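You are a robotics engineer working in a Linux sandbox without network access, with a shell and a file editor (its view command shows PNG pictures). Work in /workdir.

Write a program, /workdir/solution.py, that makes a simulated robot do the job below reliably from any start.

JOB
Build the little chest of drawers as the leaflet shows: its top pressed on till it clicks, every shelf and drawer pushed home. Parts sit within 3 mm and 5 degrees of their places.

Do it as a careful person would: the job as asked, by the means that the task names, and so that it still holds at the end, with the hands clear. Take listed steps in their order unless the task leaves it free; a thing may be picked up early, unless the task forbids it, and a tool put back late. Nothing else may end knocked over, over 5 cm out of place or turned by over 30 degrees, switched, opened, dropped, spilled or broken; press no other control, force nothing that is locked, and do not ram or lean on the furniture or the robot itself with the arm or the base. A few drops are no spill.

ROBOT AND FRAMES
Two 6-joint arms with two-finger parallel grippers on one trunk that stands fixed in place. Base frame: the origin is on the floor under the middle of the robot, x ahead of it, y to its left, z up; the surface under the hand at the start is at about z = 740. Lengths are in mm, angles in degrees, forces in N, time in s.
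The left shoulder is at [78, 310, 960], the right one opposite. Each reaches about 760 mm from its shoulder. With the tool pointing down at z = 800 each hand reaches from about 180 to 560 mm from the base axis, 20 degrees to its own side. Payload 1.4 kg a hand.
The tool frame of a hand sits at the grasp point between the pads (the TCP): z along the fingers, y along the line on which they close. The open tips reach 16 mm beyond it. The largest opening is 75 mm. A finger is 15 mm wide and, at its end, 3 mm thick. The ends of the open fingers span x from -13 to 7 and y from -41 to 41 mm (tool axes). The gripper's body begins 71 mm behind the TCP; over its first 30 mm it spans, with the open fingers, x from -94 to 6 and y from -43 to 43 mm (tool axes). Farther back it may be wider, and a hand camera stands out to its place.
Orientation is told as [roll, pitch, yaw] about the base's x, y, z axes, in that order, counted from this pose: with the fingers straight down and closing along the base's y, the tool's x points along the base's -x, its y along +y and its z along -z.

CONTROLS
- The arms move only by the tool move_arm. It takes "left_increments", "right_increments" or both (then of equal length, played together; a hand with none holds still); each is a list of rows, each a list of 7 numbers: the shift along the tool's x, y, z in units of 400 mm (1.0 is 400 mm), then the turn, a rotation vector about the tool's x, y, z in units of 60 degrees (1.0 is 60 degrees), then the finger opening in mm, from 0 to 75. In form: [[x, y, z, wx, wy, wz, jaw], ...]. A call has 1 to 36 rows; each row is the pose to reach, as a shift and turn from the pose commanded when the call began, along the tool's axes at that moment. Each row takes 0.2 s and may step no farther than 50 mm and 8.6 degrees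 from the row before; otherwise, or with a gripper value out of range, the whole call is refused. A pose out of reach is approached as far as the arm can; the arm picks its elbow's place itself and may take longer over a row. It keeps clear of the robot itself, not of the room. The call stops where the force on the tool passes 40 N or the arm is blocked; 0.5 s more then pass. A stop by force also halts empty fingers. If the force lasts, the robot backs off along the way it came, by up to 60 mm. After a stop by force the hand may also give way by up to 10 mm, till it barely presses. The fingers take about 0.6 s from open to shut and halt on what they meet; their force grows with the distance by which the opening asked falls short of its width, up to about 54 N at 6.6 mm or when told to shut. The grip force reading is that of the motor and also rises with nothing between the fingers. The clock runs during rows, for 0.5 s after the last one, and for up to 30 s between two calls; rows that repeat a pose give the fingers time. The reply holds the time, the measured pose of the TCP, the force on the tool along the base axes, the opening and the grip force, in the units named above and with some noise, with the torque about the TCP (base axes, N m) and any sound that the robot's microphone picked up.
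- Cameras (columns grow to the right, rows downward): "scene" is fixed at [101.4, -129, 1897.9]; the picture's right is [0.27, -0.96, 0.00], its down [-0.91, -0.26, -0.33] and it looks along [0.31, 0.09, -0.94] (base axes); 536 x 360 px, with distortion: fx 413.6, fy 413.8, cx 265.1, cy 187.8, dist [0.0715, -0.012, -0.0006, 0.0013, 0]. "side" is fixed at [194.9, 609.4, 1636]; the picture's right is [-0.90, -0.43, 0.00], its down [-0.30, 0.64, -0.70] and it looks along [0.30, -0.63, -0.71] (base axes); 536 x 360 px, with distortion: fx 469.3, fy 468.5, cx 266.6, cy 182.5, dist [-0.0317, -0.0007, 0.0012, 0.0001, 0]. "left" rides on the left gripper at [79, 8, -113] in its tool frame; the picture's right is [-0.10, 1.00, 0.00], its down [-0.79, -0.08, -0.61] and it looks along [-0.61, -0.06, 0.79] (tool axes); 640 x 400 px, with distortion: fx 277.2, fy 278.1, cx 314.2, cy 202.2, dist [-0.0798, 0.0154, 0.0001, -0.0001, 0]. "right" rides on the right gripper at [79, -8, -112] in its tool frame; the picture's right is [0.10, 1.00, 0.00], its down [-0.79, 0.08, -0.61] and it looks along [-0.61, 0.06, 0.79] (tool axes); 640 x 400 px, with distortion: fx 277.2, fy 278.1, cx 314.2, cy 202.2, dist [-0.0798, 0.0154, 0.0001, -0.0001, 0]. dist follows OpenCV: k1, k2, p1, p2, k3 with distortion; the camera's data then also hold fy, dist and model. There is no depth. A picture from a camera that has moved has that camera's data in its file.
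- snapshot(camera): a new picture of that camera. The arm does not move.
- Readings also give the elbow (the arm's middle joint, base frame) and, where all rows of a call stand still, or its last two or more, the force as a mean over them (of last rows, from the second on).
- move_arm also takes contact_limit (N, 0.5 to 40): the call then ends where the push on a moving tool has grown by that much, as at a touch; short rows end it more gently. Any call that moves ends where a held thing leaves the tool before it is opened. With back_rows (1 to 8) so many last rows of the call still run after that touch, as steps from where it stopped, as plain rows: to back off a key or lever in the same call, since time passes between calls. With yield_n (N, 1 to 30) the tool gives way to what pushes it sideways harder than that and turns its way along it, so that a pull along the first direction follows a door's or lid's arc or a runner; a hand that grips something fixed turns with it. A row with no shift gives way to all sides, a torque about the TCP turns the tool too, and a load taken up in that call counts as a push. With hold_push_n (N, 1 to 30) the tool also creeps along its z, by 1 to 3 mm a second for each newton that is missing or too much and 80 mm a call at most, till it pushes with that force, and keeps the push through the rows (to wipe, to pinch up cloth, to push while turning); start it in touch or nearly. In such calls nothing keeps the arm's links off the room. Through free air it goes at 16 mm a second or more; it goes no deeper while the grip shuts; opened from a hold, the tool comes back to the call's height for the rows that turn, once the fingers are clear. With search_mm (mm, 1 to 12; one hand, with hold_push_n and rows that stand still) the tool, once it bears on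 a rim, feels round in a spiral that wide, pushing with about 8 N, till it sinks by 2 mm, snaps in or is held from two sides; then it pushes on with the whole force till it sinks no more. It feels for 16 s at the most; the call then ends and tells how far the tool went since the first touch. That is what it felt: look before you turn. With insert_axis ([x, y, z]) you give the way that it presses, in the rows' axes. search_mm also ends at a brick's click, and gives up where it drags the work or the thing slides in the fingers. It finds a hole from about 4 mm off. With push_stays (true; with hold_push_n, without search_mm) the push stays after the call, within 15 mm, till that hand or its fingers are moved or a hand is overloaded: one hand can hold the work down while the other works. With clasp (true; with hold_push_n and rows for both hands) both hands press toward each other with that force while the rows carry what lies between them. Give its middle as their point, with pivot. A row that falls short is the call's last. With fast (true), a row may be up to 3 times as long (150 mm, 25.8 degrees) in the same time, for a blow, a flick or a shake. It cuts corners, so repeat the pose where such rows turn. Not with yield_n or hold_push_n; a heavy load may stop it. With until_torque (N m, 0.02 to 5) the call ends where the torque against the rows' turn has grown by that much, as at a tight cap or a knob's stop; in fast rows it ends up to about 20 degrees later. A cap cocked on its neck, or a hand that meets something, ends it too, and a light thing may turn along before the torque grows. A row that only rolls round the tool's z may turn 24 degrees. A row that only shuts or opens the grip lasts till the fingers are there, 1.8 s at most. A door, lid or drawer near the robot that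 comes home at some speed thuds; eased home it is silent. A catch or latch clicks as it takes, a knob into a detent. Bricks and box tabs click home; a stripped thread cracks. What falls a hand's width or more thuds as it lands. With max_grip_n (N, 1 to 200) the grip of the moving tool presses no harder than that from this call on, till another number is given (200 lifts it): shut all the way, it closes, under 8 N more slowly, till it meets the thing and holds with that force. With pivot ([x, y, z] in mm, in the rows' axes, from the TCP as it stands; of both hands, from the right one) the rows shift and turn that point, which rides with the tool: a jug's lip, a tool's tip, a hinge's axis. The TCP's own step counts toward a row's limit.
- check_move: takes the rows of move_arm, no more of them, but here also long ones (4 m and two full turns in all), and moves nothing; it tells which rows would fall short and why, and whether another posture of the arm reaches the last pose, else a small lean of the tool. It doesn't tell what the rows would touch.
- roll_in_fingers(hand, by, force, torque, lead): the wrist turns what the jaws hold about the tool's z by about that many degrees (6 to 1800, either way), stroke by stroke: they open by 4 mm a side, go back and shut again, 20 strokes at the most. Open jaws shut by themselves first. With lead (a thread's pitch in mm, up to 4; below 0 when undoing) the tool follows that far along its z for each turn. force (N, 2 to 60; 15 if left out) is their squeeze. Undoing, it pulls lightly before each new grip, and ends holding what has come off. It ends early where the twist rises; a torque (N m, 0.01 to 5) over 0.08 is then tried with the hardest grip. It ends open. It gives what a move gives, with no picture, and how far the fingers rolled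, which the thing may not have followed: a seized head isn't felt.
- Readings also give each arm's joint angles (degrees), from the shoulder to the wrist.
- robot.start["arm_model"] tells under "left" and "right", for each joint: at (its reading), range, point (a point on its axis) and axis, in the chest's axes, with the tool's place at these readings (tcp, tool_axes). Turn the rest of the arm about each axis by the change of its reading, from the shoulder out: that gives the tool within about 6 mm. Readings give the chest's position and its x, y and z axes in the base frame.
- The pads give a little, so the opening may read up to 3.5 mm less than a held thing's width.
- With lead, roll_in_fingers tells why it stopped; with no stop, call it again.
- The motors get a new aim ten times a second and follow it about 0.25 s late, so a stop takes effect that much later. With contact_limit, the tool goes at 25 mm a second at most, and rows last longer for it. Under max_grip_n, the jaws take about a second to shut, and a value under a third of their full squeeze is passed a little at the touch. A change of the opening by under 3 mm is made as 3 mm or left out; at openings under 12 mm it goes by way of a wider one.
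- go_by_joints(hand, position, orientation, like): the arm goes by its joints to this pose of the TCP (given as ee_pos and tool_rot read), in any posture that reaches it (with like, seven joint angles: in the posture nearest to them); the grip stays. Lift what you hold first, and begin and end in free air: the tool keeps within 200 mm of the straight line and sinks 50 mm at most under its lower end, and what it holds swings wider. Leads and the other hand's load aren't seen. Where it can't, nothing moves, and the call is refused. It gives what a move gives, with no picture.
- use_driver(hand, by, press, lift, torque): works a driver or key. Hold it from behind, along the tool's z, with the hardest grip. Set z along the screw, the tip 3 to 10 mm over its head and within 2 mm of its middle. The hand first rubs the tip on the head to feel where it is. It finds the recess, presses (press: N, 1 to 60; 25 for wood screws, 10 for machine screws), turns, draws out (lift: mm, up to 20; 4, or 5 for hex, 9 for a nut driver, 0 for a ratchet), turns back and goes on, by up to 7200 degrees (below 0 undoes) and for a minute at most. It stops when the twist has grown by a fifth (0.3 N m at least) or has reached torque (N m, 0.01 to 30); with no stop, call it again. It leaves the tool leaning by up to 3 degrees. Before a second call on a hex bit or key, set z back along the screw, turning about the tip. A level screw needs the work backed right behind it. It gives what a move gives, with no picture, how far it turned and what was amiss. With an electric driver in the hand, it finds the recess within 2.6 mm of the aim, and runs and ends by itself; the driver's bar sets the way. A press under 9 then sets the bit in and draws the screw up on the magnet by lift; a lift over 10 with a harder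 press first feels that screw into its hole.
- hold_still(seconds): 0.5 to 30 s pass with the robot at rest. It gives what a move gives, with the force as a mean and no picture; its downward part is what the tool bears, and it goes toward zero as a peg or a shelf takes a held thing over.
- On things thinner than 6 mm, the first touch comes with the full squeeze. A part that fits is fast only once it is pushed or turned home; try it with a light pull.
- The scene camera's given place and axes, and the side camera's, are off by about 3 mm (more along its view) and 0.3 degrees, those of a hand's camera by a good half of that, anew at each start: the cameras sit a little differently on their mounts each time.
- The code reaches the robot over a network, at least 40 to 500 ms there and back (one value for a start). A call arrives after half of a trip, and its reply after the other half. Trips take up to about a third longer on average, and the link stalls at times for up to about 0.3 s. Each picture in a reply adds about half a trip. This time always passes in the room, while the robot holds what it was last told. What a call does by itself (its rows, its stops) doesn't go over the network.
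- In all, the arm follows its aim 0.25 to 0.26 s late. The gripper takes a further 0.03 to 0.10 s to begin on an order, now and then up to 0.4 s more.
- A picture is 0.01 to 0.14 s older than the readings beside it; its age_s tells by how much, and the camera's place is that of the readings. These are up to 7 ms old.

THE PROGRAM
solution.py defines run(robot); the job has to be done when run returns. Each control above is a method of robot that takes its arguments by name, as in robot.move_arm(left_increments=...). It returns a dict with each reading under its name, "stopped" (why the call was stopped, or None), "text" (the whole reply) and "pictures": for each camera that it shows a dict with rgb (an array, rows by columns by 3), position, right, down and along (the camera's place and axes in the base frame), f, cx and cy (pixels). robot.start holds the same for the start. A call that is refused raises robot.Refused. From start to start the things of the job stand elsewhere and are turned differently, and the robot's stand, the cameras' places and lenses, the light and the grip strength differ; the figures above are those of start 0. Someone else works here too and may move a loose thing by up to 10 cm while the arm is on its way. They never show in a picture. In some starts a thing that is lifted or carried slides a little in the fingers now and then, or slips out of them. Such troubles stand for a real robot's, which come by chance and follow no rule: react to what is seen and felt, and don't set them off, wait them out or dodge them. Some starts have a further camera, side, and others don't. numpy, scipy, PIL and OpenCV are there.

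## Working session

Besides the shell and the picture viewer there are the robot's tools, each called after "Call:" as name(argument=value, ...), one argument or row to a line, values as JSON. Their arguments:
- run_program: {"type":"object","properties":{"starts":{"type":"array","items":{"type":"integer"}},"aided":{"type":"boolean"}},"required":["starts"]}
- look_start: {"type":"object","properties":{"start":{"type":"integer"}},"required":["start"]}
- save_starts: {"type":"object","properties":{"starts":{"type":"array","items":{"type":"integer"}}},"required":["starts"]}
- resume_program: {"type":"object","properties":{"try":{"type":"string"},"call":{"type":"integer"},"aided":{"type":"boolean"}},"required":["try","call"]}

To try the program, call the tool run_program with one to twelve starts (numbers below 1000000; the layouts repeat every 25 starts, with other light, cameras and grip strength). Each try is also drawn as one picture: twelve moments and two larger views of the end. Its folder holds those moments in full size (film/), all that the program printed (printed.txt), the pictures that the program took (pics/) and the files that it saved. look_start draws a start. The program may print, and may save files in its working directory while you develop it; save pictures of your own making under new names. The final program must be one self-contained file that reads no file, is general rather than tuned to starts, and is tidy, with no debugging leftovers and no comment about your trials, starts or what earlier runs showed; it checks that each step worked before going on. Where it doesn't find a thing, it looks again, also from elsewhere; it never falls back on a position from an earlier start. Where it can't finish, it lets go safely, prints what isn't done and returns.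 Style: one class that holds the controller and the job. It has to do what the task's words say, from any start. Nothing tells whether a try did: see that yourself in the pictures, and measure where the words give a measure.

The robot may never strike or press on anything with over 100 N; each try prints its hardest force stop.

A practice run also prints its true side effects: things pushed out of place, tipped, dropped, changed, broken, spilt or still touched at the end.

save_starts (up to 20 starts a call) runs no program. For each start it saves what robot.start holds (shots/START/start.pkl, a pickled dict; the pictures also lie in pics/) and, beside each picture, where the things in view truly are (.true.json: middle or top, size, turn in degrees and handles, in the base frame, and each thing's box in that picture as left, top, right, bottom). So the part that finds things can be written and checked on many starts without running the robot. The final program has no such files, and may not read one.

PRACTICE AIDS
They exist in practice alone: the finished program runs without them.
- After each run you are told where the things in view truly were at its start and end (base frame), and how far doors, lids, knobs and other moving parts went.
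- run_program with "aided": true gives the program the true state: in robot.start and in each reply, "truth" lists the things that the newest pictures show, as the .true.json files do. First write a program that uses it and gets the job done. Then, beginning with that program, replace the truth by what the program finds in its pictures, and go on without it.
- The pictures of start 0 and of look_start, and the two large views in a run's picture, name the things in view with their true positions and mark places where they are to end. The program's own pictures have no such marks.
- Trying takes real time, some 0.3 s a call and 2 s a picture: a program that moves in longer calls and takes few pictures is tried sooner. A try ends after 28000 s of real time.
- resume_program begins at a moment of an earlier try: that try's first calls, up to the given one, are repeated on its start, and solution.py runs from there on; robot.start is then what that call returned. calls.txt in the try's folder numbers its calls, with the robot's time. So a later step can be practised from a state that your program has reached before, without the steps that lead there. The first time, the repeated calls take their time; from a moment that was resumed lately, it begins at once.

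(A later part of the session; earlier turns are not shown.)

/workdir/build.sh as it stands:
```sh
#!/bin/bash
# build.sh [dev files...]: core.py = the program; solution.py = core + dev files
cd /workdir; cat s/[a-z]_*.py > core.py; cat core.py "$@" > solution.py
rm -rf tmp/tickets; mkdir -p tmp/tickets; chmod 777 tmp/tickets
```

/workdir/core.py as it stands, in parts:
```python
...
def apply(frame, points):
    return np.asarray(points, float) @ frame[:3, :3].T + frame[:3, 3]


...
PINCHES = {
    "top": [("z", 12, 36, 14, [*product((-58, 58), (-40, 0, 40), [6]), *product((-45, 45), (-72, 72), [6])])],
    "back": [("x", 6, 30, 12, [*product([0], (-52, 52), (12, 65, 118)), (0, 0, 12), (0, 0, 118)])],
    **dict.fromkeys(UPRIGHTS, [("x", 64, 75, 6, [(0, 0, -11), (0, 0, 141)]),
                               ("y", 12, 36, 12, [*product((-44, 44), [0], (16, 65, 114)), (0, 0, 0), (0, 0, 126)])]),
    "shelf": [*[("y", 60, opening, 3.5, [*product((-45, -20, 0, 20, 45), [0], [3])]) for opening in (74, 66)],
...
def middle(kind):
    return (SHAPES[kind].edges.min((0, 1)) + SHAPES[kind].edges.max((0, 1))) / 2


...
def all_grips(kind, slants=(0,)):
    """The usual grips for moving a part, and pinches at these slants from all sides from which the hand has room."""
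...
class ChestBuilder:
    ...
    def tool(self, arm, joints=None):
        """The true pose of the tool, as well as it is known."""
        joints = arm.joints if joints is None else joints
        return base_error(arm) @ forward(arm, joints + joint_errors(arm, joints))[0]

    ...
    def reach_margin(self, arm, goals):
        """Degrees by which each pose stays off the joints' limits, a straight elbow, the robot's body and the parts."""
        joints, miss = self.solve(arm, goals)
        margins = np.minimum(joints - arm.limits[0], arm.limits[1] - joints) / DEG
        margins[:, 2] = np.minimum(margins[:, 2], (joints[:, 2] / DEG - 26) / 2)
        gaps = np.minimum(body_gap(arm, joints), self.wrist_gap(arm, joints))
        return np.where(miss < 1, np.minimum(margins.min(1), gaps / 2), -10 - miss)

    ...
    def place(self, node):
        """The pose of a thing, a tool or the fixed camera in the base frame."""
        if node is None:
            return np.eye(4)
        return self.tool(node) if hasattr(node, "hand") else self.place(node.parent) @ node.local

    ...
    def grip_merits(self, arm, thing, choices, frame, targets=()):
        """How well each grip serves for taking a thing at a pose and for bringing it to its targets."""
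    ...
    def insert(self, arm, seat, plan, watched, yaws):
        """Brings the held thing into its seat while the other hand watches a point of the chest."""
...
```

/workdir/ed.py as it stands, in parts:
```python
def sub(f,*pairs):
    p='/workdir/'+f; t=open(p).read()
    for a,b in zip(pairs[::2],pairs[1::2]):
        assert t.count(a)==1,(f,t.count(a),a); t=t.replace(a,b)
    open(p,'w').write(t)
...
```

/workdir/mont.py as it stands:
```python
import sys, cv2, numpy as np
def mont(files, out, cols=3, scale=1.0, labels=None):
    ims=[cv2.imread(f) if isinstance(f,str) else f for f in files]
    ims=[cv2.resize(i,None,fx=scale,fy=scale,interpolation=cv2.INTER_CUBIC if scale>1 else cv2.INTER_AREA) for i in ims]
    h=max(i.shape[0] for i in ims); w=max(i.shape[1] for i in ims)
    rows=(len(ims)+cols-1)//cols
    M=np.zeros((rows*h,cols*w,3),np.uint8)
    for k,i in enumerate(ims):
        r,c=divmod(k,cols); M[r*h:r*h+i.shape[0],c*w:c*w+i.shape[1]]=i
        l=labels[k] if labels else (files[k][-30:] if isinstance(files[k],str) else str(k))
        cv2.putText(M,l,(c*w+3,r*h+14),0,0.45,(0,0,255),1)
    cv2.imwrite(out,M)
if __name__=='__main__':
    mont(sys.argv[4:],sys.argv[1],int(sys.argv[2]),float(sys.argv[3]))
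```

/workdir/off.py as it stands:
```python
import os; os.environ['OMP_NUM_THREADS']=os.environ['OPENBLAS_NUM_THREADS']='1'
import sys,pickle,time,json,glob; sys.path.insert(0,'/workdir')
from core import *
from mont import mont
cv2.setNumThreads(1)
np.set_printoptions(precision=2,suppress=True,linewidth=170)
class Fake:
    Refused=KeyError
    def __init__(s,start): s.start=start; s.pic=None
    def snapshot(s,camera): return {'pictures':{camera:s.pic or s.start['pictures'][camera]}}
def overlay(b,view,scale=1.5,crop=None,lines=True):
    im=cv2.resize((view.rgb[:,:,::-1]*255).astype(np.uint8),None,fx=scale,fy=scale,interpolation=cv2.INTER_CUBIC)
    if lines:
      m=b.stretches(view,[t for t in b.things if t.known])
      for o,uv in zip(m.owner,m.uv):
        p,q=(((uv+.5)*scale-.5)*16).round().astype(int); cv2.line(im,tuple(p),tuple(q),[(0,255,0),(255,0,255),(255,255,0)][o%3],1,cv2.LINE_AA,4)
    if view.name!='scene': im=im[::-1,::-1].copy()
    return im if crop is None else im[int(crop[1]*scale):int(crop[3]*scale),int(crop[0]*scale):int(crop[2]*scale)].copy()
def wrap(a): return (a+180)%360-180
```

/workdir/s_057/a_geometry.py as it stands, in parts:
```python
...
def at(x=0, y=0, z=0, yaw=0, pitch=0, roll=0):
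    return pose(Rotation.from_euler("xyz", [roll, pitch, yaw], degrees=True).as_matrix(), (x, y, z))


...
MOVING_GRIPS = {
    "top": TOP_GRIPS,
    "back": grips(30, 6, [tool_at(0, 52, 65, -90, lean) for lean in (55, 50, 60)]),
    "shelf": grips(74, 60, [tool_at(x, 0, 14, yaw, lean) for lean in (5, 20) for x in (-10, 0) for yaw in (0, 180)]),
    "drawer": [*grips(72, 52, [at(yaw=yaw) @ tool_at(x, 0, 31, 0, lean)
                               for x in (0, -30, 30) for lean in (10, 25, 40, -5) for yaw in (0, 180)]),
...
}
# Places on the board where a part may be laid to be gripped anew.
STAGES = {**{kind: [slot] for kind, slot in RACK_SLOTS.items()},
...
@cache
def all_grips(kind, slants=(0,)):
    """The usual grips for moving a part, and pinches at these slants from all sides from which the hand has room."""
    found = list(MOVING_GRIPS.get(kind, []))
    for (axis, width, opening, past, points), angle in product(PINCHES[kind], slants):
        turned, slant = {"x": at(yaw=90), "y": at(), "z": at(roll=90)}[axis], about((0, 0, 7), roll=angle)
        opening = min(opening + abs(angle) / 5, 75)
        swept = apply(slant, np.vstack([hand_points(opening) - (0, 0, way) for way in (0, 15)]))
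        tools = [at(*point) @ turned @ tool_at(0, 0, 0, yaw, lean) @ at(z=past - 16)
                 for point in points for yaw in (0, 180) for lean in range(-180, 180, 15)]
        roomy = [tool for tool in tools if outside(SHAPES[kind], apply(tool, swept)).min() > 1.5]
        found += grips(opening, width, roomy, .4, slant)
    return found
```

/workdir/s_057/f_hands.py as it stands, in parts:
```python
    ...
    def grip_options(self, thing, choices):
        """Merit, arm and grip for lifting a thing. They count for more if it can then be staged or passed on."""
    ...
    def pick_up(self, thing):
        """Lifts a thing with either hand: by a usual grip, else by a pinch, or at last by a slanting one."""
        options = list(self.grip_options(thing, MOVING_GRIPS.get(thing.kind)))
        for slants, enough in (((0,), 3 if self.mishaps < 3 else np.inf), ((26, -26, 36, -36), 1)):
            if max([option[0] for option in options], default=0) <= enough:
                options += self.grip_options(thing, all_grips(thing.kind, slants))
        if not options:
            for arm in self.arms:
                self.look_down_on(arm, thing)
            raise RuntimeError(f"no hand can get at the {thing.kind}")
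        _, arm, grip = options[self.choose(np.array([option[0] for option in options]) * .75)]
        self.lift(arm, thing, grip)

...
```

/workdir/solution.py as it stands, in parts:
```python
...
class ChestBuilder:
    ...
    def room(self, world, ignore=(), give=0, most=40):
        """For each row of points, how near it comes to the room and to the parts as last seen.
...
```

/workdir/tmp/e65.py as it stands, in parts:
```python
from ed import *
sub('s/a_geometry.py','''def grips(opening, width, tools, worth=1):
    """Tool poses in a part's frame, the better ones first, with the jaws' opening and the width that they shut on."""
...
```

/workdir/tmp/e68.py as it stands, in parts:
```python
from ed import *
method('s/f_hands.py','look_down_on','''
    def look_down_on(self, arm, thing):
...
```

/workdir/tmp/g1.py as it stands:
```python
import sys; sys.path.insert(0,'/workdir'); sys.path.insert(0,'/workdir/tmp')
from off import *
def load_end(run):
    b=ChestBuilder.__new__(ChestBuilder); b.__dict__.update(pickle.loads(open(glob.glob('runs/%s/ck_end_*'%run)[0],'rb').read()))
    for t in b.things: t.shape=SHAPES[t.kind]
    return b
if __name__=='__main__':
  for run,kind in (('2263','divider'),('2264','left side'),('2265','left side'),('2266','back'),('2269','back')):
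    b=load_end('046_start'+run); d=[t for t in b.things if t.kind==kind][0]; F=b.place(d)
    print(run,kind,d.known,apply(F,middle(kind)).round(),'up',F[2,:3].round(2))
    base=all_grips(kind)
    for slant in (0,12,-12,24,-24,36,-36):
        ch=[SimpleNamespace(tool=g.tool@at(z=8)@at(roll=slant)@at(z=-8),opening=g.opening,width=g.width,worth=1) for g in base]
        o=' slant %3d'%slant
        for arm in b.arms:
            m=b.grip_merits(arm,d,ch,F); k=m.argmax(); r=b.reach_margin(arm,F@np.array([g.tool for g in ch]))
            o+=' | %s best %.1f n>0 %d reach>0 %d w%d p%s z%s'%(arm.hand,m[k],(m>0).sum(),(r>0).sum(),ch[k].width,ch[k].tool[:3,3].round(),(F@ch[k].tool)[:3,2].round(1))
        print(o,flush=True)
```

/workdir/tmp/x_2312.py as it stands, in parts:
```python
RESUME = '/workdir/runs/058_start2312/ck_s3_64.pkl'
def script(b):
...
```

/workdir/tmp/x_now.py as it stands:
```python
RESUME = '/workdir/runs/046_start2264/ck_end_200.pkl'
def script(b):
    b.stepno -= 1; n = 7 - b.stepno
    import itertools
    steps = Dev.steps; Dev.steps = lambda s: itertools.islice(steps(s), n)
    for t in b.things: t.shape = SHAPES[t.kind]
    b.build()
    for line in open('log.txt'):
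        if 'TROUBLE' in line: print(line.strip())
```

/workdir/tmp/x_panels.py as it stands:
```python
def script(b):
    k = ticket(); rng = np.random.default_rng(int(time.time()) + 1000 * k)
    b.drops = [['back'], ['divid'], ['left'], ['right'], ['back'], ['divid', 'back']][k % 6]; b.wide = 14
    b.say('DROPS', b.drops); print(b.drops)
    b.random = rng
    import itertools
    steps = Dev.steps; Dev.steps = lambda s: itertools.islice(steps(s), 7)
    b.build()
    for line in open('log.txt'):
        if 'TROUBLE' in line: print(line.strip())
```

```bash
cd /workdir && cat > tmp/g4.py <<'E'
import sys; sys.path.insert(0,'/workdir'); sys.path.insert(0,'/workdir/tmp')
from g1 import *
import core
for run,kind in (('059_start2312','right side'),('052_start2293','right side'),('046_start2264','left side'),('046_start2263','divider'),('046_start2265','left side')):
    b=load_end(run); d=[t for t in b.things if t.kind==kind][0]; F=b.place(d)
    print(run,kind,d.known,apply(F,middle(kind)).round(),'up',F[2,:3].round(2),'tenons',apply(F,[(0,0,-11),(0,0,141)]).round().tolist(),'board',b.board.local[:2,3].round())
    old=core.PINCHES[kind]
    for past,pts in ((6,[(0,0,-11),(0,0,141)]),(1,[(0,0,-11),(0,0,139)]),(1,[(0,0,-14),(0,0,139)]),(-1,[(0,0,-11),(0,0,139)])):
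        core.PINCHES[kind]=[("x",64,75,past,pts)]; all_grips.cache_clear()
        ch=all_grips(kind); T=F@np.array([g.tool for g in ch]); o='  past %d n %d'%(past,len(ch))
        for arm in b.arms:
            m=b.grip_merits(arm,d,ch,F); r=b.reach_margin(arm,T); k=m.argmax()
            o+=' | %s best %.1f n>0 %d reach %d p%s z%s'%(arm.hand,m[k],(m>0).sum(),(r>0).sum(),ch[k].tool[:3,3].round(),T[k][:3,2].round(2))
        print(o)
    core.PINCHES[kind]=old
E
python tmp/g4.py; P=runs/052_start2293/pics; python mont.py tmp/m.png 2 1 $(ls $P/*scene.png | tail -1) $(ls $P/*t.png | tail -3)
```

```text
059_start2312 right side True [517.  54. 780.] up [ 0.   -1.   -0.04] tenons [[445.0, 62.0, 783.0], [596.0, 57.0, 778.0]] board [ 468. -211.]
  past 6 n 28 | left best -9.7 n>0 0 reach 2 p[ -0.  -5. -20.] z[ 0.85 -0.03 -0.53] | right best -9.7 n>0 0 reach 3 p[ -0.  -5. -20.] z[ 0.85 -0.03 -0.53]
  past 1 n 36 | left best 6.0 n>0 2 reach 4 p[ -0. -13. -18.] z[ 0.47 -0.02 -0.88] | right best 6.0 n>0 2 reach 5 p[ -0. -13. -18.] z[ 0.47 -0.02 -0.88]
  past 1 n 40 | left best 6.0 n>0 4 reach 5 p[ -0. -14. -18.] z[ 0.22 -0.01 -0.97] | right best 6.0 n>0 3 reach 6 p[ -0. -13. -21.] z[ 0.47 -0.02 -0.88]
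  past -1 n 44 | left best 6.0 n>0 4 reach 5 p[ -0. -15. -19.] z[ 0.47 -0.02 -0.88] | right best 6.0 n>0 3 reach 5 p[ -0. -15. -19.] z[ 0.47 -0.02 -0.88]
052_start2293 right side True [514. 136. 756.] up [ 0. -1. -0.] tenons [[497.0, 65.0, 756.0], [521.0, 215.0, 755.0]] board [409. -48.]
  past 6 n 28 | left best -4.5 n>0 0 reach 1 p[ -0. -10. 141.] z[ 0. -0. -1.] | right best -10.4 n>0 0 reach 2 p[  0.   0. -21.] z[ 0.16  0.99 -0.  ]
  past 1 n 36 | left best -5.9 n>0 0 reach 1 p[ -0. -15. -11.] z[ 0. -0. -1.] | right best 6.0 n>0 1 reach 4 p[ -0. -13. -18.] z[ 0.08  0.49 -0.87]
  past 1 n 40 | left best 6.0 n>0 1 reach 3 p[ -0. -14. -10.] z[-0.04 -0.26 -0.97] | right best 6.0 n>0 1 reach 4 p[ -0. -13. -21.] z[ 0.08  0.49 -0.87]
  past -1 n 44 | left best 6.0 n>0 1 reach 3 p[ -0. -16.  -7.] z[-0.04 -0.26 -0.97] | right best 6.0 n>0 1 reach 4 p[ -0. -15. -19.] z[ 0.08  0.49 -0.87]
046_start2264 left side True [601. -26. 773.] up [-0.17  0.98  0.14] tenons [[580.0, 43.0, 764.0], [613.0, -104.0, 785.0]] board [ 467. -191.]
  past 6 n 28 | left best -0.0 n>0 0 reach 0 p[  0.   5. -20.] z[ 0.12 -0.92 -0.37] | right best -67.2 n>0 0 reach 0 p[  0.  10. 141.] z[-0.14 -0.17 -0.98]
  past 1 n 36 | left best -2.3 n>0 0 reach 1 p[  0.   7. -24.] z[ 0.12 -0.92 -0.37] | right best -62.9 n>0 0 reach 0 p[  0.  11. 150.] z[-0.25  0.56 -0.79]
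  past 1 n 40 | left best -3.9 n>0 0 reach 1 p[  0.   7. -27.] z[ 0.12 -0.92 -0.37] | right best -62.9 n>0 0 reach 0 p[  0.  11. 150.] z[-0.25  0.56 -0.79]
  past -1 n 44 | left best -3.2 n>0 0 reach 1 p[  0.   8. -26.] z[ 0.12 -0.92 -0.37] | right best -60.9 n>0 0 reach 0 p[  0.  15. 148.] z[-0.23  0.33 -0.91]
046_start2263 divider True [579. -31. 773.] up [-0.18  0.98  0.12] tenons [[565.0, 39.0, 764.0], [594.0, -108.0, 783.0]] board [ 467. -192.]
  past 6 n 28 | left best -14.9 n>0 0 reach 0 p[  0.   3. -21.] z[ 0.15 -0.98 -0.13] | right best -58.0 n>0 0 reach 0 p[  0.  10. 141.] z[-0.15 -0.16 -0.98]
  past 1 n 36 | left best -5.5 n>0 0 reach 0 p[  0.  11. -22.] z[ 0.03 -0.8  -0.6 ] | right best -53.3 n>0 0 reach 0 p[  0.  11. 150.] z[-0.25  0.58 -0.78]
  past 1 n 40 | left best -6.2 n>0 0 reach 0 p[  0.  13. -21.] z[-0.03 -0.62 -0.78] | right best -53.3 n>0 0 reach 0 p[  0.  11. 150.] z[-0.25  0.58 -0.78]
  past -1 n 44 | left best -5.0 n>0 0 reach 0 p[  0.  12. -23.] z[ 0.03 -0.8  -0.6 ] | right best -51.2 n>0 0 reach 0 p[  0.  15. 148.] z[-0.23  0.35 -0.91]
046_start2265 left side True [639.   7. 796.] up [-0.21  0.7   0.68] tenons [[685.0, 37.0, 748.0], [586.0, -14.0, 851.0]] board [ 468. -193.]
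  past 6 n 28 | left best 0.0 n>0 1 reach 2 p[ -0.  -5. 150.] z[ 0.92  0.31 -0.23] | right best 6.0 n>0 3 reach 4 p[  0.   3. 151.] z[ 0.45  0.31 -0.84]
  past 1 n 36 | left best 1.6 n>0 1 reach 3 p[ -0.  -7. 152.] z[ 0.92  0.31 -0.23] | right best 6.0 n>0 3 reach 5 p[  0.   4. 153.] z[ 0.45  0.31 -0.84]
  past 1 n 40 | left best 1.6 n>0 1 reach 3 p[ -0.  -7. 152.] z[ 0.92  0.31 -0.23] | right best 6.0 n>0 3 reach 5 p[  0.   4. 153.] z[ 0.45  0.31 -0.84]
  past -1 n 44 | left best 5.5 n>0 1 reach 3 p[ -0.  -8. 154.] z[ 0.92  0.31 -0.23] | right best 6.0 n>0 3 reach 5 p[  0.   4. 155.] z[ 0.45  0.31 -0.84]
```

View /workdir/tmp/m.png

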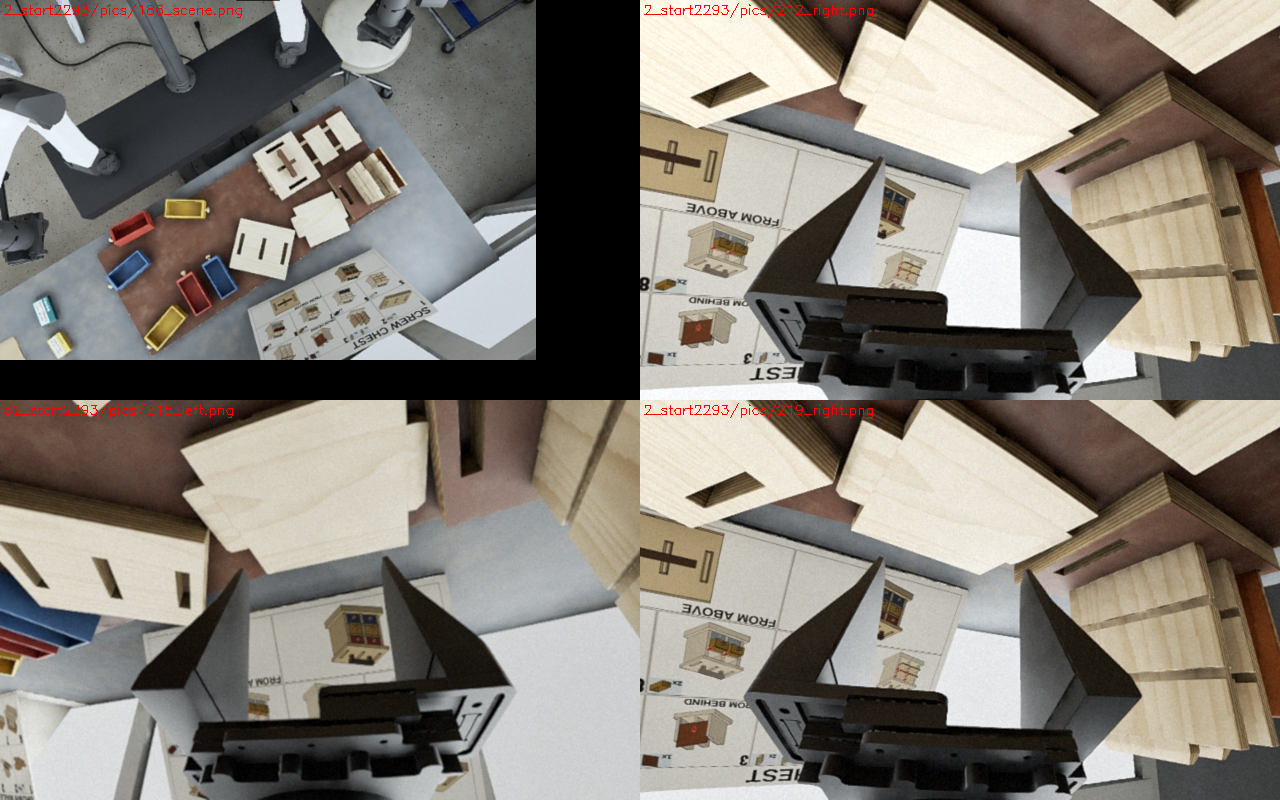

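```bash
cd /workdir && cat > tmp/e71.py <<'E'
from ed import *
sub('s/a_geometry.py',
'''def all_grips(kind, slants=(0,)):
    """The usual grips for moving a part, and pinches at these slants from all sides from which the hand has room."""
    found = list(MOVING_GRIPS.get(kind, []))
    for (axis, width, opening, past, points), angle in product(PINCHES[kind], slants):
''','''def all_grips(kind, manners=((0, 0),)):
    """The usual grips for moving a part, and pinches from all sides from which the hand has room.

    Each manner of pinching is a slant of the jaws, and the mm by which the tips stay short of their usual depth.
    """
    found = list(MOVING_GRIPS.get(kind, []))
    for (axis, width, opening, past, points), (angle, short) in product(PINCHES[kind], manners):
''','@ at(z=past - 16)','@ at(z=past - short - 16)',
'''# Places on the board where a part may be laid''','''AWKWARD_MANNERS = ((0, 3), (0, 5), (26, 0), (-26, 0), (36, 0), (-36, 0))  # pinches for a part that lies flat; see all_grips
# Places on the board where a part may be laid''')
sub('s/f_hands.py',
'''or at last by a slanting one."""''','''or at last by a shallow or slanting one."""''',
'''        for slants, enough in (((0,), 3 if self.mishaps < 3 else np.inf), ((26, -26, 36, -36), 1)):
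''','''        for manners, enough in ((((0, 0),), 3 if self.mishaps < 3 else np.inf), (AWKWARD_MANNERS, 1)):
''','all_grips(thing.kind, slants)','all_grips(thing.kind, manners)')
E
PYTHONPATH=$PYTHONPATH:. python tmp/e71.py; ./build.sh; cat > tmp/g5.py <<'E'
import sys; sys.path.insert(0,'/workdir'); sys.path.insert(0,'/workdir/tmp')
from g1 import *
for run,kind in (('059_start2312','right side'),('052_start2293','right side'),('046_start2264','left side'),('046_start2263','divider'),('051_start2276','back'),('046_start2269','back'),('046_start2266','back')):
    b=load_end(run); d=[t for t in b.things if t.kind==kind][0]; F=b.place(d); t=time.time()
    print(run,kind,d.known,apply(F,middle(kind)).round(),'up',F[2,:3].round(2),'board',b.board.local[:2,3].round())
    for man in ((0,3),(0,5),(26,0),(-26,0),(36,0),(-36,0),(26,5),(-26,5),(36,5),(-36,5)):
        o=sorted(b.grip_options(d,all_grips(kind,(man,))),key=lambda o:-o[0])
        if o:
            m,a,g=o[0]; print('   ',man,len(o),'%.1f'%m,a.hand,g.width,g.tool[:3,3].round(),(F@g.tool)[:3,2].round(2))
    print('   %.0fs'%(time.time()-t),flush=True)
E
python tmp/g5.py; cp final_057.py solution.py; grep -n "DROP\|TROUBLE\|CHECK" runs/052_start2293/log.txt | head -8; ls runs/052_start2293/*.pkl; sed -n 95,104p runs/052_start2293/calls.txt
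```

```text
059_start2312 right side True [517.  54. 780.] up [ 0.   -1.   -0.04] board [ 468. -211.]
    (0, 3) 2 0.3 left 64 [ -0.  -9. -20.] [ 0.68 -0.02 -0.73]
    (0, 5) 4 6.3 right 64 [ -0. -13. -18.] [ 0.47 -0.02 -0.88]
    (36, 5) 4 6.3 right 12 [52. -4. 65.] [ 0.    0.81 -0.59]
   6s
052_start2293 right side True [514. 136. 756.] up [ 0. -1. -0.] board [409. -48.]
    (0, 5) 1 6.3 right 64 [ -0. -13. -18.] [ 0.08  0.49 -0.87]
    (-26, 5) 1 2.1 left 64 [ -3. -14. -11.] [ 0.43 -0.07 -0.9 ]
   2s
046_start2264 left side True [601. -26. 773.] up [-0.17  0.98  0.14] board [ 467. -191.]
    (36, 0) 1 2.3 left 12 [-45.   4.  14.] [ 0.46 -0.7  -0.55]
    (36, 5) 2 2.3 left 12 [-48.   4.   9.] [ 0.46 -0.7  -0.55]
   7s
046_start2263 divider True [579. -31. 773.] up [-0.18  0.98  0.12] board [ 467. -192.]
    (26, 0) 1 2.3 right 12 [-47.   3.  17.] [ 0.73  0.31 -0.61]
    (-26, 0) 1 2.2 right 12 [-46.   3.  18.] [ 0.42  0.66 -0.62]
    (36, 0) 7 2.3 left 12 [-47.   4.  16.] [ 0.69  0.05 -0.72]
    (-36, 0) 3 2.3 right 12 [-47.   4.  17.] [ 0.63  0.25 -0.74]
    (26, 5) 1 2.3 right 12 [-52.   3.  18.] [ 0.73  0.31 -0.61]
    (-26, 5) 1 2.2 right 12 [-50.   3.  22.] [ 0.42  0.66 -0.62]
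    (36, 5) 7 2.3 left 12 [-52.   4.  16.] [ 0.69  0.05 -0.72]
    (-36, 5) 4 2.3 right 12 [-51.   4.  20.] [ 0.51  0.42 -0.75]
   6s
051_start2276 back True [359.  30. 767.] up [ 1.   -0.01  0.01] board [459. -95.]
   2s
046_start2269 back True [499. 177. 774.] up [-1.  0.  0.] board [ 414. -101.]
    (26, 0) 3 6.3 left 6 [ -3. -51.   9.] [ 0.84  0.31 -0.44]
    (36, 0) 4 6.3 left 6 [ -4. -51.   9.] [ 0.76  0.28 -0.59]
    (26, 5) 3 6.3 left 6 [ -3. -50.   4.] [ 0.84  0.31 -0.44]
    (36, 5) 5 6.3 left 6 [ -4. -50.   5.] [ 0.76  0.28 -0.59]
   2s
046_start2266 back True [502. 156. 777.] up [1.   0.04 0.01] board [ 460. -156.]
    (-26, 0) 3 2.0 left 6 [ 3. 55. 10.] [ 0.66 -0.59 -0.46]
    (36, 0) 2 6.3 left 6 [ 4. 55. 11.] [ 0.7  -0.35 -0.62]
    (-36, 0) 6 6.3 left 6 [ 4. 54. 10.] [ 0.43 -0.67 -0.6 ]
    (-26, 5) 2 6.3 left 6 [ 3. 58.  6.] [ 0.49 -0.75 -0.46]
    (36, 5) 3 6.3 left 6 [ 4. 59. 10.] [ 0.7  -0.35 -0.62]
    (-36, 5) 5 6.3 left 6 [ 4. 57.  7.] [ 0.43 -0.67 -0.6 ]
   2s
47:[35] CHECKPOINT s1 real 139 wait 48 cpu 23
58:[43] DROP top [470.0, 125.9, 806.7] [-0.0, -0.0, 1.0]
60:[45] TROUBLE lay the top aside the top slipped
93:[75] CHECKPOINT s2 real 248 wait 105 cpu 48
105:[88] CHECKPOINT s3 real 266 wait 121 cpu 50
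116:[97] DROP right [503.1, 73.4, 878.1] [-0.0, 0.0, 1.0]
119:[99] TROUBLE stand the right side the right side slipped
146:[123] TROUBLE stand the right side the fingers missed the right side
runs/052_start2293/ck_end_181.pkl
runs/052_start2293/ck_s1_35.pkl
runs/052_start2293/ck_s2_75.pkl
runs/052_start2293/ck_s3_88.pkl
runs/052_start2293/ck_s4_180.pkl
runs/052_start2293/hunt_107.pkl
runs/052_start2293/hunt_157.pkl
runs/052_start2293/hunt_54.pkl
runs/052_start2293/moves.pkl
runs/052_start2293/states.pkl
95 266.0 s move_arm
96 268.7 s move_arm
97 270.8 s move_arm
98 272.5 s move_arm
99 274.6 s move_arm
100 275.9 s move_arm
101 280.4 s move_arm
102 280.5 s snapshot
103 286.1 s move_arm
104 286.3 s snapshot
```

```bash
cd /workdir && python - <<'E'
from ed import *
sub('s/a_geometry.py','''AWKWARD_MANNERS = ((0, 3), (0, 5), (26, 0), (-26, 0), (36, 0), (-36, 0))  # pinches for a part that lies flat; see all_grips
''','''# The manners of pinching: the jaws' slant, and the mm by which the tips stay short of their usual depth.
PLAIN_MANNERS, AWKWARD_MANNERS = ((0, 0),), ((0, 5), (26, 0), (-26, 0), (36, 0), (-36, 0))
''','''def all_grips(kind, manners=((0, 0),)):
    """The usual grips for moving a part, and pinches from all sides from which the hand has room.

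    Each manner of pinching is a slant of the jaws, and the mm by which the tips stay short of their usual depth.
    """
''','''def all_grips(kind, manners=PLAIN_MANNERS):
    """The usual grips for moving a part, and pinches in these manners from all sides from which the hand has room."""
''')
sub('s/f_hands.py','((((0, 0),), 3 if','((PLAIN_MANNERS, 3 if')
E
sed -i 's#058_start2312/ck_s3_64#CKPT#' tmp/x_2312.py; mv tmp/x_2312.py tmp/x_fell.py; sed 's#CKPT#058_start2312/ck_s3_64#' tmp/x_fell.py > tmp/x_now.py; ./build.sh dev.py tmp/x_now.py
```

```text
(no output)
```

Call:
resume_program(
  try="057_start2312",
  call=76,
  aided=true,
)

```text
start 2312: the program ran to its end; ended at 399 s after 70 calls; force stops 0; side effects: none; picture: runs/060_start2312/film.png
truly, at the start (base frame, mm): chest side middle [556.0, 178.0, 833.0], turned -90.0 degrees; chest divider middle [550.0, 134.0, 833.0], turned -90.0 degrees; chest side middle [556.0, 90.0, 833.0], turned -90.0 degrees; chest back panel middle [550.0, 217.0, 820.0], turned 0.0 degrees; chest shelf middle [375.0, 200.0, 761.0], turned -90.0 degrees; chest shelf middle [375.0, 114.0, 761.0], turned -90.0 degrees; chest shelf middle [375.0, 28.0, 761.0], turned -90.0 degrees; chest shelf middle [375.0, -58.0, 761.0], turned -90.0 degrees; blue screw drawer middle [344.0, -581.0, 768.0], turned 76.0 degrees; blue screw drawer middle [542.0, -360.0, 768.0], turned -90.0 degrees; yellow screw drawer middle [339.0, -188.0, 768.0], turned 42.0 degrees; yellow screw drawer middle [551.0, -605.0, 768.0], turned -106.0 degrees; red screw drawer middle [543.0, -445.0, 768.0], turned -90.0 degrees; red screw drawer middle [320.0, -386.0, 768.0], turned 31.0 degrees; chest top middle [556.0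, -30.0, 771.0], turned -170.0 degrees; hinge box middle [360.0, -835.0, 748.0], turned -6.0 degrees
truly, at the end (base frame, mm): chest side middle [556.0, 178.0, 833.0], turned -90.0 degrees; chest divider middle [550.0, 134.0, 833.0], turned -90.0 degrees; chest side middle [484.0, -198.0, 835.0], turned -136.0 degrees; chest back panel middle [550.0, 217.0, 820.0], turned 0.0 degrees; chest shelf middle [375.0, 200.0, 761.0], turned -90.0 degrees; chest shelf middle [375.0, 114.0, 761.0], turned -90.0 degrees; chest shelf middle [375.0, 28.0, 761.0], turned -90.0 degrees; chest shelf middle [375.0, -58.0, 761.0], turned -90.0 degrees; blue screw drawer middle [344.0, -581.0, 768.0], turned 76.0 degrees; blue screw drawer middle [542.0, -360.0, 768.0], turned -90.0 degrees; yellow screw drawer middle [339.0, -188.0, 768.0], turned 42.0 degrees; yellow screw drawer middle [551.0, -605.0, 768.0], turned -106.0 degrees; red screw drawer middle [542.0, -445.0, 768.0], turned -90.0 degrees; red screw drawer middle [320.0, -386.0, 768.0], turned 31.0 degrees; chest top middle [371.0, 74.0, 786.0], turned -179.0 degrees
```

```bash
cd /workdir && r=$(ls -d runs/*_start2312 | tail -1); echo $r; grep -v " route \| search " $r/log.txt | cut -c1-190 | head -90; sed 's#CKPT#052_start2293/ck_s3_88#' tmp/x_fell.py > tmp/x_now.py; ./build.sh dev.py tmp/x_now.py
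```

```text
runs/060_start2312
[65] left True 0.00
[66] right True 58.10
[66] STEP stand the right side
[69] look l  cam moved 0.8 0.24 board:93/28 plint:97/77 top:22/29 divid:101/21 left:70/64 back:36/51 shelf3:5/88 lost:right 0.5s
[71] look l  cam moved 1.7 0.15 board:89/35 plint:114/75 top:42/30 divid:104/13 left:86/51 back:48/36 shelf0:19/77 b0:18/55 lost:right 0.5s
[74] look r  cam moved 1.0 0.19 board:72/21 top:154/60 divid:122/30 left:28/51 back:3/87 shelf1:1/8 shelf2:6/61 shelf3:50/77 lost:right 0.5s
[76] look r  cam moved 0.6 0.24 board:75/25 plint:38/91 top:74/56 divid:109/15 left:33/62 back:16/65 shelf2:2/96 shelf3:54/73 lost:right 0.5s
[76] HUNT right 5 [518.1, 53.3, 779.8] -92.17 up [-0.1, -10.0, -0.4] 14s
[76] HUNT right 5 [517.8, 53.1, 780.2] -92.02 up [-0.1, -10.0, -0.4] 13s
[76] HUNT right 5 [518.0, 53.4, 779.7] -91.92 up [-0.1, -10.0, -0.4] 13s
[79] look l  cam moved 1.0 0.18 board:49/59 plint:81/75 top:31/79 right:93/71 divid:36/31 left:141/50 back:53/30 shelf0:34/77 shelf1:3/96 b0:49/62 y0:39/63 y1:34/66 r1:42/56 lost: 0.3s
[82] look r  cam moved 0.7 0.14 board:29/56 plint:47/84 top:23/75 right:113/70 divid:72/16 left:39/78 back:31/56 shelf3:35/69 lost: 0.4s
[82] grip r right w 64 0.40 [-0.0, -13.0, -18.5] [0.0, 0.9, 0.5] at [455.6, 61.7, 782.8] -91.80 up [0.0, -1.0, -0.0]
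[84] look r  cam moved 0.8 0.14 board:57/68 plint:106/86 top:113/78 right:71/72 divid:29/14 left:11/56 back:21/56 shelf0:38/74 shelf1:6/87 shelf3:51/76 b0:2/95 lost: 0.2s
[85] settle r 1 err [-0.4, 0.5, -0.2] [-0.1, 0.0, 0.1]
[86] look r  cam moved 0.5 0.04 board:51/64 plint:76/85 top:116/71 right:67/71 divid:14/21 left:8/59 back:21/58 shelf0:42/75 shelf1:2/35 shelf3:53/71 lost: 0.2s
[87] settle r 1 err [-0.7, -0.4, -0.4] [-0.0, -0.0, 0.1]
[88] jaw r 0 63.10 57.10
[89] HANDOVER r right
[92] look l  cam moved 2.0 0.09 board:58/52 plint:42/81 top:87/74 right:78/75 divid:82/54 left:67/57 back:35/23 shelf0:18/48 b0:24/55 y1:6/67 r1:8/57 lost: 0.2s
[92] grip l right w 12 1 [-46.0, 0.0, 70.0] [0.8, 0.0, -0.6] at [254.6, -41.3, 890.4] -35.28 up [-0.4, -0.9, 0.0]
[94] look l  cam moved 1.5 0.12 board:109/68 plint:20/87 top:86/81 right:127/50 shelf0:25/69 shelf2:4/42 shelf3:29/76 b0:17/54 b1:2/26 y0:1/91 y1:45/70 r0:19/72 r1:15/71 lost: 0.2s
[95] settle l 1 err [-0.3, 0.5, -0.3] [0.1, 0.1, -0.0]
[96] look l  cam moved 1.4 0.25 board:83/65 plint:13/79 top:95/82 right:140/56 shelf0:25/68 shelf2:6/64 shelf3:22/85 b0:15/65 y1:48/74 r0:17/68 r1:12/76 lost: 0.2s
[97] settle l 1 err [-0.2, -0.0, 0.9] [-0.2, -0.1, -0.0]
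[98] jaw l 0 11.80 56.80
[99] jaw r 75 74.90 0.10
[101] look r  cam moved 0.9 0.17 board:41/65 plint:63/86 top:67/77 right:76/72 left:17/70 back:10/56 shelf0:53/76 shelf1:19/60 y1:29/88 lost: 0.2s
[101] handed 3s
[104] look l  cam moved 2.0 0.11 board:5/83 plint:34/92 right:74/68 b0:43/64 b1:53/66 y0:38/62 r0:69/78 r1:43/67 lost: 0.1s
[106] look r  cam moved 0.4 0.08 board:36/58 plint:70/92 top:108/84 right:66/68 divid:28/32 left:11/51 back:10/77 shelf0:49/82 shelf1:20/71 shelf3:8/91 b0:9/82 y1:2/88 lost: 0.1s
[107] settle l 1 err [-0.7, -0.3, -0.2] [0.2, 0.0, 0.0]
[108] look l  cam moved 2.1 0.13 board:5/84 plint:89/85 right:73/67 b0:42/60 b1:53/74 y0:32/57 y1:49/70 r0:57/67 r1:38/68 lost: 0.2s
[109] look r  cam moved 0.5 0.10 board:27/62 plint:38/84 top:108/84 right:75/59 shelf0:49/82 shelf1:20/74 shelf3:8/91 b0:11/85 y1:2/96 lost: 0.1s
[109]   support right 0.62
[109]   offset right [-1.5, -0.9, -2.1]
[111] settle l 2 err [-1.0, -0.1, -2.2] [0.2, 0.3, -0.1]
[112] look l  cam moved 2.3 0.11 board:5/83 plint:91/86 right:72/68 b0:41/60 b1:53/73 y0:32/60 y1:53/72 r0:57/67 r1:38/68 lost: 0.2s
[113] look r  cam moved 0.4 0.06 board:27/65 plint:38/80 top:108/84 right:75/60 shelf0:49/84 shelf1:21/76 shelf3:8/91 b0:11/90 y1:2/98 lost: 0.1s
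[113]   support right 0.63
[113]   offset right [-2.2, 0.5, -3.8]
[115] settle l 2 err [0.5, 2.1, -1.9] [0.4, -0.1, 0.1]
[116] look l  cam moved 2.1 0.10 board:6/84 plint:86/88 right:72/65 b0:42/63 b1:53/76 y0:32/61 y1:54/69 r0:55/66 r1:40/65 lost: 0.2s
[117] look r  cam moved 0.2 0.05 board:29/63 plint:42/84 top:108/85 right:73/61 shelf0:49/84 shelf1:21/73 shelf3:8/91 b0:11/88 y1:3/96 lost: 0.1s
[117]   support right 0.63
[117]   offset right [-2.4, 3.5, -3.1]
[119] settle l 2 err [0.4, -0.2, 0.5] [0.1, -0.2, -0.1]
[120] look l  cam moved 2.1 0.11 board:6/86 plint:93/87 right:72/68 b0:43/61 b1:53/75 y0:32/64 y1:46/73 r0:58/66 r1:40/67 lost: 0.2s
[121] look r  cam moved 0.3 0.06 board:29/59 plint:41/83 top:108/84 right:73/60 shelf0:49/83 shelf1:21/76 shelf3:8/91 b0:11/87 y1:3/97 lost: 0.1s
[121]   support right 0.63
[121]   offset right [-0.9, 0.9, -1.0]
[123] look l  cam moved 2.1 0.13 board:6/85 plint:97/87 right:65/76 b0:42/64 b1:51/72 y0:32/70 y1:64/67 r0:44/67 r1:40/68 lost: 0.2s
[124] look r  cam moved 0.3 0.07 board:14/65 plint:36/73 top:90/77 right:63/62 shelf0:49/84 shelf1:21/75 shelf3:7/55 b0:11/87 y1:5/96 lost: 0.1s
[124]   support right 0.68
[124]   offset right [[-0.5, 0.3, 3.4], [-0.5, 0.0, 2.7]]
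[124] TRIAL U 0 1 18 [0.0, 0.0, 0.0] [-0.5, 0.3, 3.4] [-0.2, -0.6, 0.3]
[126] look l  cam moved 2.2 0.08 board:6/85 plint:122/87 right:59/73 b0:42/63 b1:49/72 y0:32/78 y1:72/63 r0:46/63 r1:40/64 lost: 0.2s
[127] look r  cam moved 0.1 0.03 board:14/67 plint:35/73 top:86/75 right:64/62 shelf0:49/84 shelf1:21/74 shelf3:6/92 b0:11/88 y1:5/96 lost: 0.1s
[127]   support right 0.66
[127]   offset right [-0.1, 0.2, 0.3]
[129] jaw l 32 31.50 0.10
[131] look l  cam moved 2.4 0.14 board:7/83 plint:112/80 right:125/70 b0:41/62 b1:46/71 y0:29/63 y1:81/65 r0:64/65 r1:31/70 lost: 0.2s
[132] look r  cam moved 0.2 0.04 board:14/69 plint:35/77 top:94/86 right:79/63 divid:9/41 shelf0:49/85 shelf1:21/75 shelf3:6/91 b0:11/89 y1:5/96 lost: 0.1s
[132]   support right 0.67
[132]   offset right [0.2, 0.7, 0.2]
[132] CHECKPOINT s4 real 3285 wait 80 cpu 61
[134] CHECKPOINT end real 3289 wait 83 cpu 62
[134] left base [-2.2, -8.8, -0.2] [0.3, -1.4] off [-0.7, 0.2, 0.4, -1.5, -2.2, 0.7] lash [-0.7, -0.4, -0.1, -0.1, -0.4, -0.2] mount [1.4, -0.5, -0.8] bias [-0.0, -0.1, -0.1, 0.0, -0.1, 0.1]
[134] right base [1.9, -11.0, -2.1] [-0.1, -1.3] off [0.2, 0.5, 0.0, -0.4, 0.6, 2.5] lash [-0.8, -0.2, -0.0, -0.2, -1.2, -0.4] mount [1.1, 0.1, 1.1] bias [-0.0, 0.1, -0.1, 0.1, -0.0, 0.0]
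[134] board True [468.1, -210.6, 749.1] -0.07 knob 0.00
[134] plint True [530.7, -158.9, 748.9] -45.64 knob 0.00
[134] top True [374.1, 63.1, 764.0] -88.67 knob 0.00
[134] right True [483.6, -205.1, 773.0] -45.64 knob 0.00
[134] divid True [553.6, 123.5, 771.1] -0.15 knob 0.00
[134] left True [553.6, 167.6, 771.0] -0.18 knob 0.00
[134] back True [553.3, 206.8, 754.4] 89.52 knob 0.00
[134] shelf0 True [378.4, -68.5, 757.8] -0.26 knob 0.00
[134] shelf1 True [378.6, 17.5, 757.7] -0.12 knob 0.00
[134] shelf2 True [379.0, 103.5, 757.6] -0.02 knob 0.00
[134] shelf3 True [378.8, 189.8, 757.4] 0.19 knob 0.00
[134] b0 True [552.5, -371.2, 749.1] 0.33 knob 3.00
[134] b1 True [339.2, -590.5, 747.4] 166.02 knob 3.00
[134] y0 True [560.3, -617.6, 748.6] -16.52 knob 3.00
[134] y1 True [337.3, -192.7, 748.5] 132.36 knob 3.00
[134] r0 True [318.5, -390.9, 749.0] 120.99 knob 3.00
[134] r1 True [552.9, -455.8, 747.9] 0.01 knob 3.00
```

Call:
resume_program(
  try="052_start2293",
  call=100,
  aided=true,
)

```text
start 2293: the program ran to its end; ended at 460 s after 60 calls; force stops 0; side effects: none; picture: runs/061_start2293/film.png
truly, at the start (base frame, mm): chest side middle [506.0, 328.0, 833.0], turned -90.0 degrees; chest divider middle [500.0, 284.0, 833.0], turned -90.0 degrees; chest side middle [506.0, 240.0, 833.0], turned -90.0 degrees; chest back panel middle [500.0, 367.0, 820.0], turned 0.0 degrees; chest shelf middle [325.0, 350.0, 761.0], turned -90.0 degrees; chest shelf middle [325.0, 264.0, 761.0], turned -90.0 degrees; chest shelf middle [325.0, 178.0, 761.0], turned -90.0 degrees; chest shelf middle [325.0, 92.0, 761.0], turned -90.0 degrees; blue screw drawer middle [341.0, -430.0, 768.0], turned 9.0 degrees; blue screw drawer middle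 [493.0, -210.0, 768.0], turned -90.0 degrees; yellow screw drawer middle [278.0, -188.0, 768.0], turned 146.0 degrees; yellow screw drawer middle [538.0, -417.0, 768.0], turned 17.0 degrees; red screw drawer middle [493.0, -295.0, 768.0], turned -90.0 degrees; red screw drawer middle [238.0, -366.0, 766.0], turned -4.0 degrees; chest top middle [495.0, 127.0, 771.0], turned 0.0 degrees; hinge box middle [310.0, -685.0, 748.0], turned -6.0 degrees
truly, at the end (base frame, mm): chest side middle [506.0, 328.0, 833.0], turned -90.0 degrees; chest divider middle [500.0, 284.0, 833.0], turned -90.0 degrees; chest side middle [457.0, -112.0, 835.0], turned -135.0 degrees; chest back panel middle [500.0, 367.0, 820.0], turned 0.0 degrees; chest shelf middle [325.0, 350.0, 761.0], turned -90.0 degrees; chest shelf middle [325.0, 264.0, 761.0], turned -90.0 degrees; chest shelf middle [325.0, 178.0, 761.0], turned -90.0 degrees; chest shelf middle [325.0, 92.0, 761.0], turned -90.0 degrees; blue screw drawer middle [341.0, -430.0, 768.0], turned 9.0 degrees; blue screw drawer middle [493.0, -210.0, 768.0], turned -90.0 degrees; yellow screw drawer middle [278.0, -188.0, 768.0], turned 146.0 degrees; yellow screw drawer middle [538.0, -417.0, 768.0], turned 17.0 degrees; red screw drawer middle [493.0, -295.0, 768.0], turned -90.0 degrees; red screw drawer middle [238.0, -366.0, 766.0], turned -4.0 degrees; chest top middle [324.0, 137.0, 786.0], turned 0.0 degrees; hinge box middle [310.0, -685.0, 748.0], turned -6.0 degrees
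```

```bash
cd /workdir; cp final_057.py solution.py; r=$(ls -d runs/*_start2293 | tail -1); echo $r; grep -v " route \| search \| look \| settle " $r/log.txt | cut -c1-190 | head -60
```

```text
runs/061_start2293
[89] left True 0.00
[90] right True 58.30
[90] STEP stand the right side
[97] HUNT right 3 [568.1, 146.6, 766.8] -34.67 up [-0.7, -9.9, 1.1] 8s
[97] HUNT right 3 [568.8, 146.2, 766.6] -34.70 up [-0.6, -9.9, 1.1] 8s
[97] HUNT right 3 [569.2, 146.6, 766.4] -34.75 up [-0.7, -9.9, 1.2] 8s
[102] grip r right w 64 0.40 [-0.0, -13.0, -18.5] [0.0, 0.9, 0.5] at [528.5, 99.9, 760.0] -34.74 up [-0.1, -1.0, 0.1]
[109] jaw r 0 63.40 53.50
[110] HANDOVER r right
[113] grip l right w 12 1 [-46.0, 0.0, 70.0] [0.8, 0.0, -0.6] at [313.8, -85.3, 898.8] -19.73 up [-0.4, -0.9, 0.0]
[120] jaw l 0 11.50 53.60
[121] jaw r 75 75.00 0.00
[123] handed 3s
[128] SLID? right 0.5 0.4 1s
[131]   support right 0.62
[131]   offset right [0.2, -1.2, 1.7]
[135]   support right 0.64
[135]   offset right [-1.8, -0.0, -1.2]
[138]   support right 0.63
[138]   offset right [[-0.1, 0.4, 6.2], [-0.1, 0.5, 5.2]]
[138] TRIAL U 0 1 10 [0.0, 0.0, 0.0] [-0.1, 0.4, 6.2] [-0.2, -0.9, -0.1]
[141]   support right 0.64
[141]   offset right [-0.2, 0.3, 0.6]
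[143] jaw l 32 31.60 0.00
[146]   support right 0.65
[146]   offset right [1.2, 4.4, 1.4]
[146] CHECKPOINT s4 real 11323 wait 77 cpu 43
[148] CHECKPOINT end real 11326 wait 80 cpu 44
[148] left base [-19.0, 1.5, 1.4] [0.1, -0.6] off [0.2, 0.1, -0.4, -3.3, 0.2, -0.5] lash [-1.2, -0.3, -0.2, -0.1, -0.7, -0.4] mount [1.2, 2.5, -3.9] bias [-0.0, -0.0, -0.1, -0.2, 0.0, 0.1]
[148] right base [6.1, 5.3, -0.6] [-0.3, -0.8] off [-0.8, 0.5, -0.2, 2.6, -0.9, -5.5] lash [-1.5, -0.4, 0.0, -0.2, -0.3, -0.4] mount [0.0, 0.7, 0.4] bias [-0.1, 0.1, -0.4, 0.4, -0.0, 0.0]
[148] board True [409.3, -47.8, 749.0] -0.24 knob 0.00
[148] plint True [493.7, -60.7, 749.1] -44.79 knob 0.00
[148] top True [319.4, 138.2, 764.5] -90.39 knob 0.00
[148] right True [447.2, -107.6, 773.0] -44.79 knob 0.00
[148] divid True [495.9, 285.4, 771.2] -0.43 knob 0.00
[148] left True [496.0, 329.7, 771.2] -0.52 knob 0.00
[148] back True [496.1, 369.6, 754.9] 89.11 knob 0.00
[148] shelf0 True [320.9, 179.7, 758.0] -0.22 knob 0.00
[148] shelf1 True [320.3, 93.6, 758.2] -0.38 knob 0.00
[148] shelf2 True [321.0, 266.0, 758.2] -0.11 knob 0.00
[148] shelf3 True [321.5, 352.3, 757.7] 0.26 knob 0.00
[148] b0 True [493.6, -209.5, 748.9] -0.67 knob 3.00
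[148] b1 True [333.2, -422.4, 748.4] 98.70 knob 3.00
[148] y0 True [529.5, -410.3, 747.0] 106.79 knob 3.00
[148] y1 True [267.9, -193.2, 748.6] -124.20 knob 3.00
[148] r0 True [237.1, -357.1, 748.1] 86.65 knob 2.76
[148] r1 True [494.6, -295.1, 747.2] -0.35 knob 3.00
```

```bash
cd /workdir && python - <<'E'
from ed import *
sub('s/a_geometry.py','@ at(z=past - short - 16)','@ at(z=max(past - short, 1) - 16)')
E
sed "s/\[\['back'\], \['divid'\], \['left'\], \['right'\], \['back'\], \['divid', 'back'\]\]\[k % 6\]/[['right'], ['divid'], ['left'], ['right', 'left'], ['right', 'divid'], ['divid', 'left']][k % 6]/; s/islice(steps(s), 7)/islice(steps(s), 6)/" tmp/x_panels.py > tmp/x_ups.py; cat tmp/x_ups.py; ./build.sh; python tmp/smoke.py; awk 'length>120' solution.py; ./build.sh dev.py tmp/x_ups.py
```

```text
def script(b):
    k = ticket(); rng = np.random.default_rng(int(time.time()) + 1000 * k)
    b.drops = [['right'], ['divid'], ['left'], ['right', 'left'], ['right', 'divid'], ['divid', 'left']][k % 6]; b.wide = 14
    b.say('DROPS', b.drops); print(b.drops)
    b.random = rng
    import itertools
    steps = Dev.steps; Dev.steps = lambda s: itertools.islice(steps(s), 6)
    b.build()
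    for line in open('log.txt'):
        if 'TROUBLE' in line: print(line.strip())
smoke ok
```

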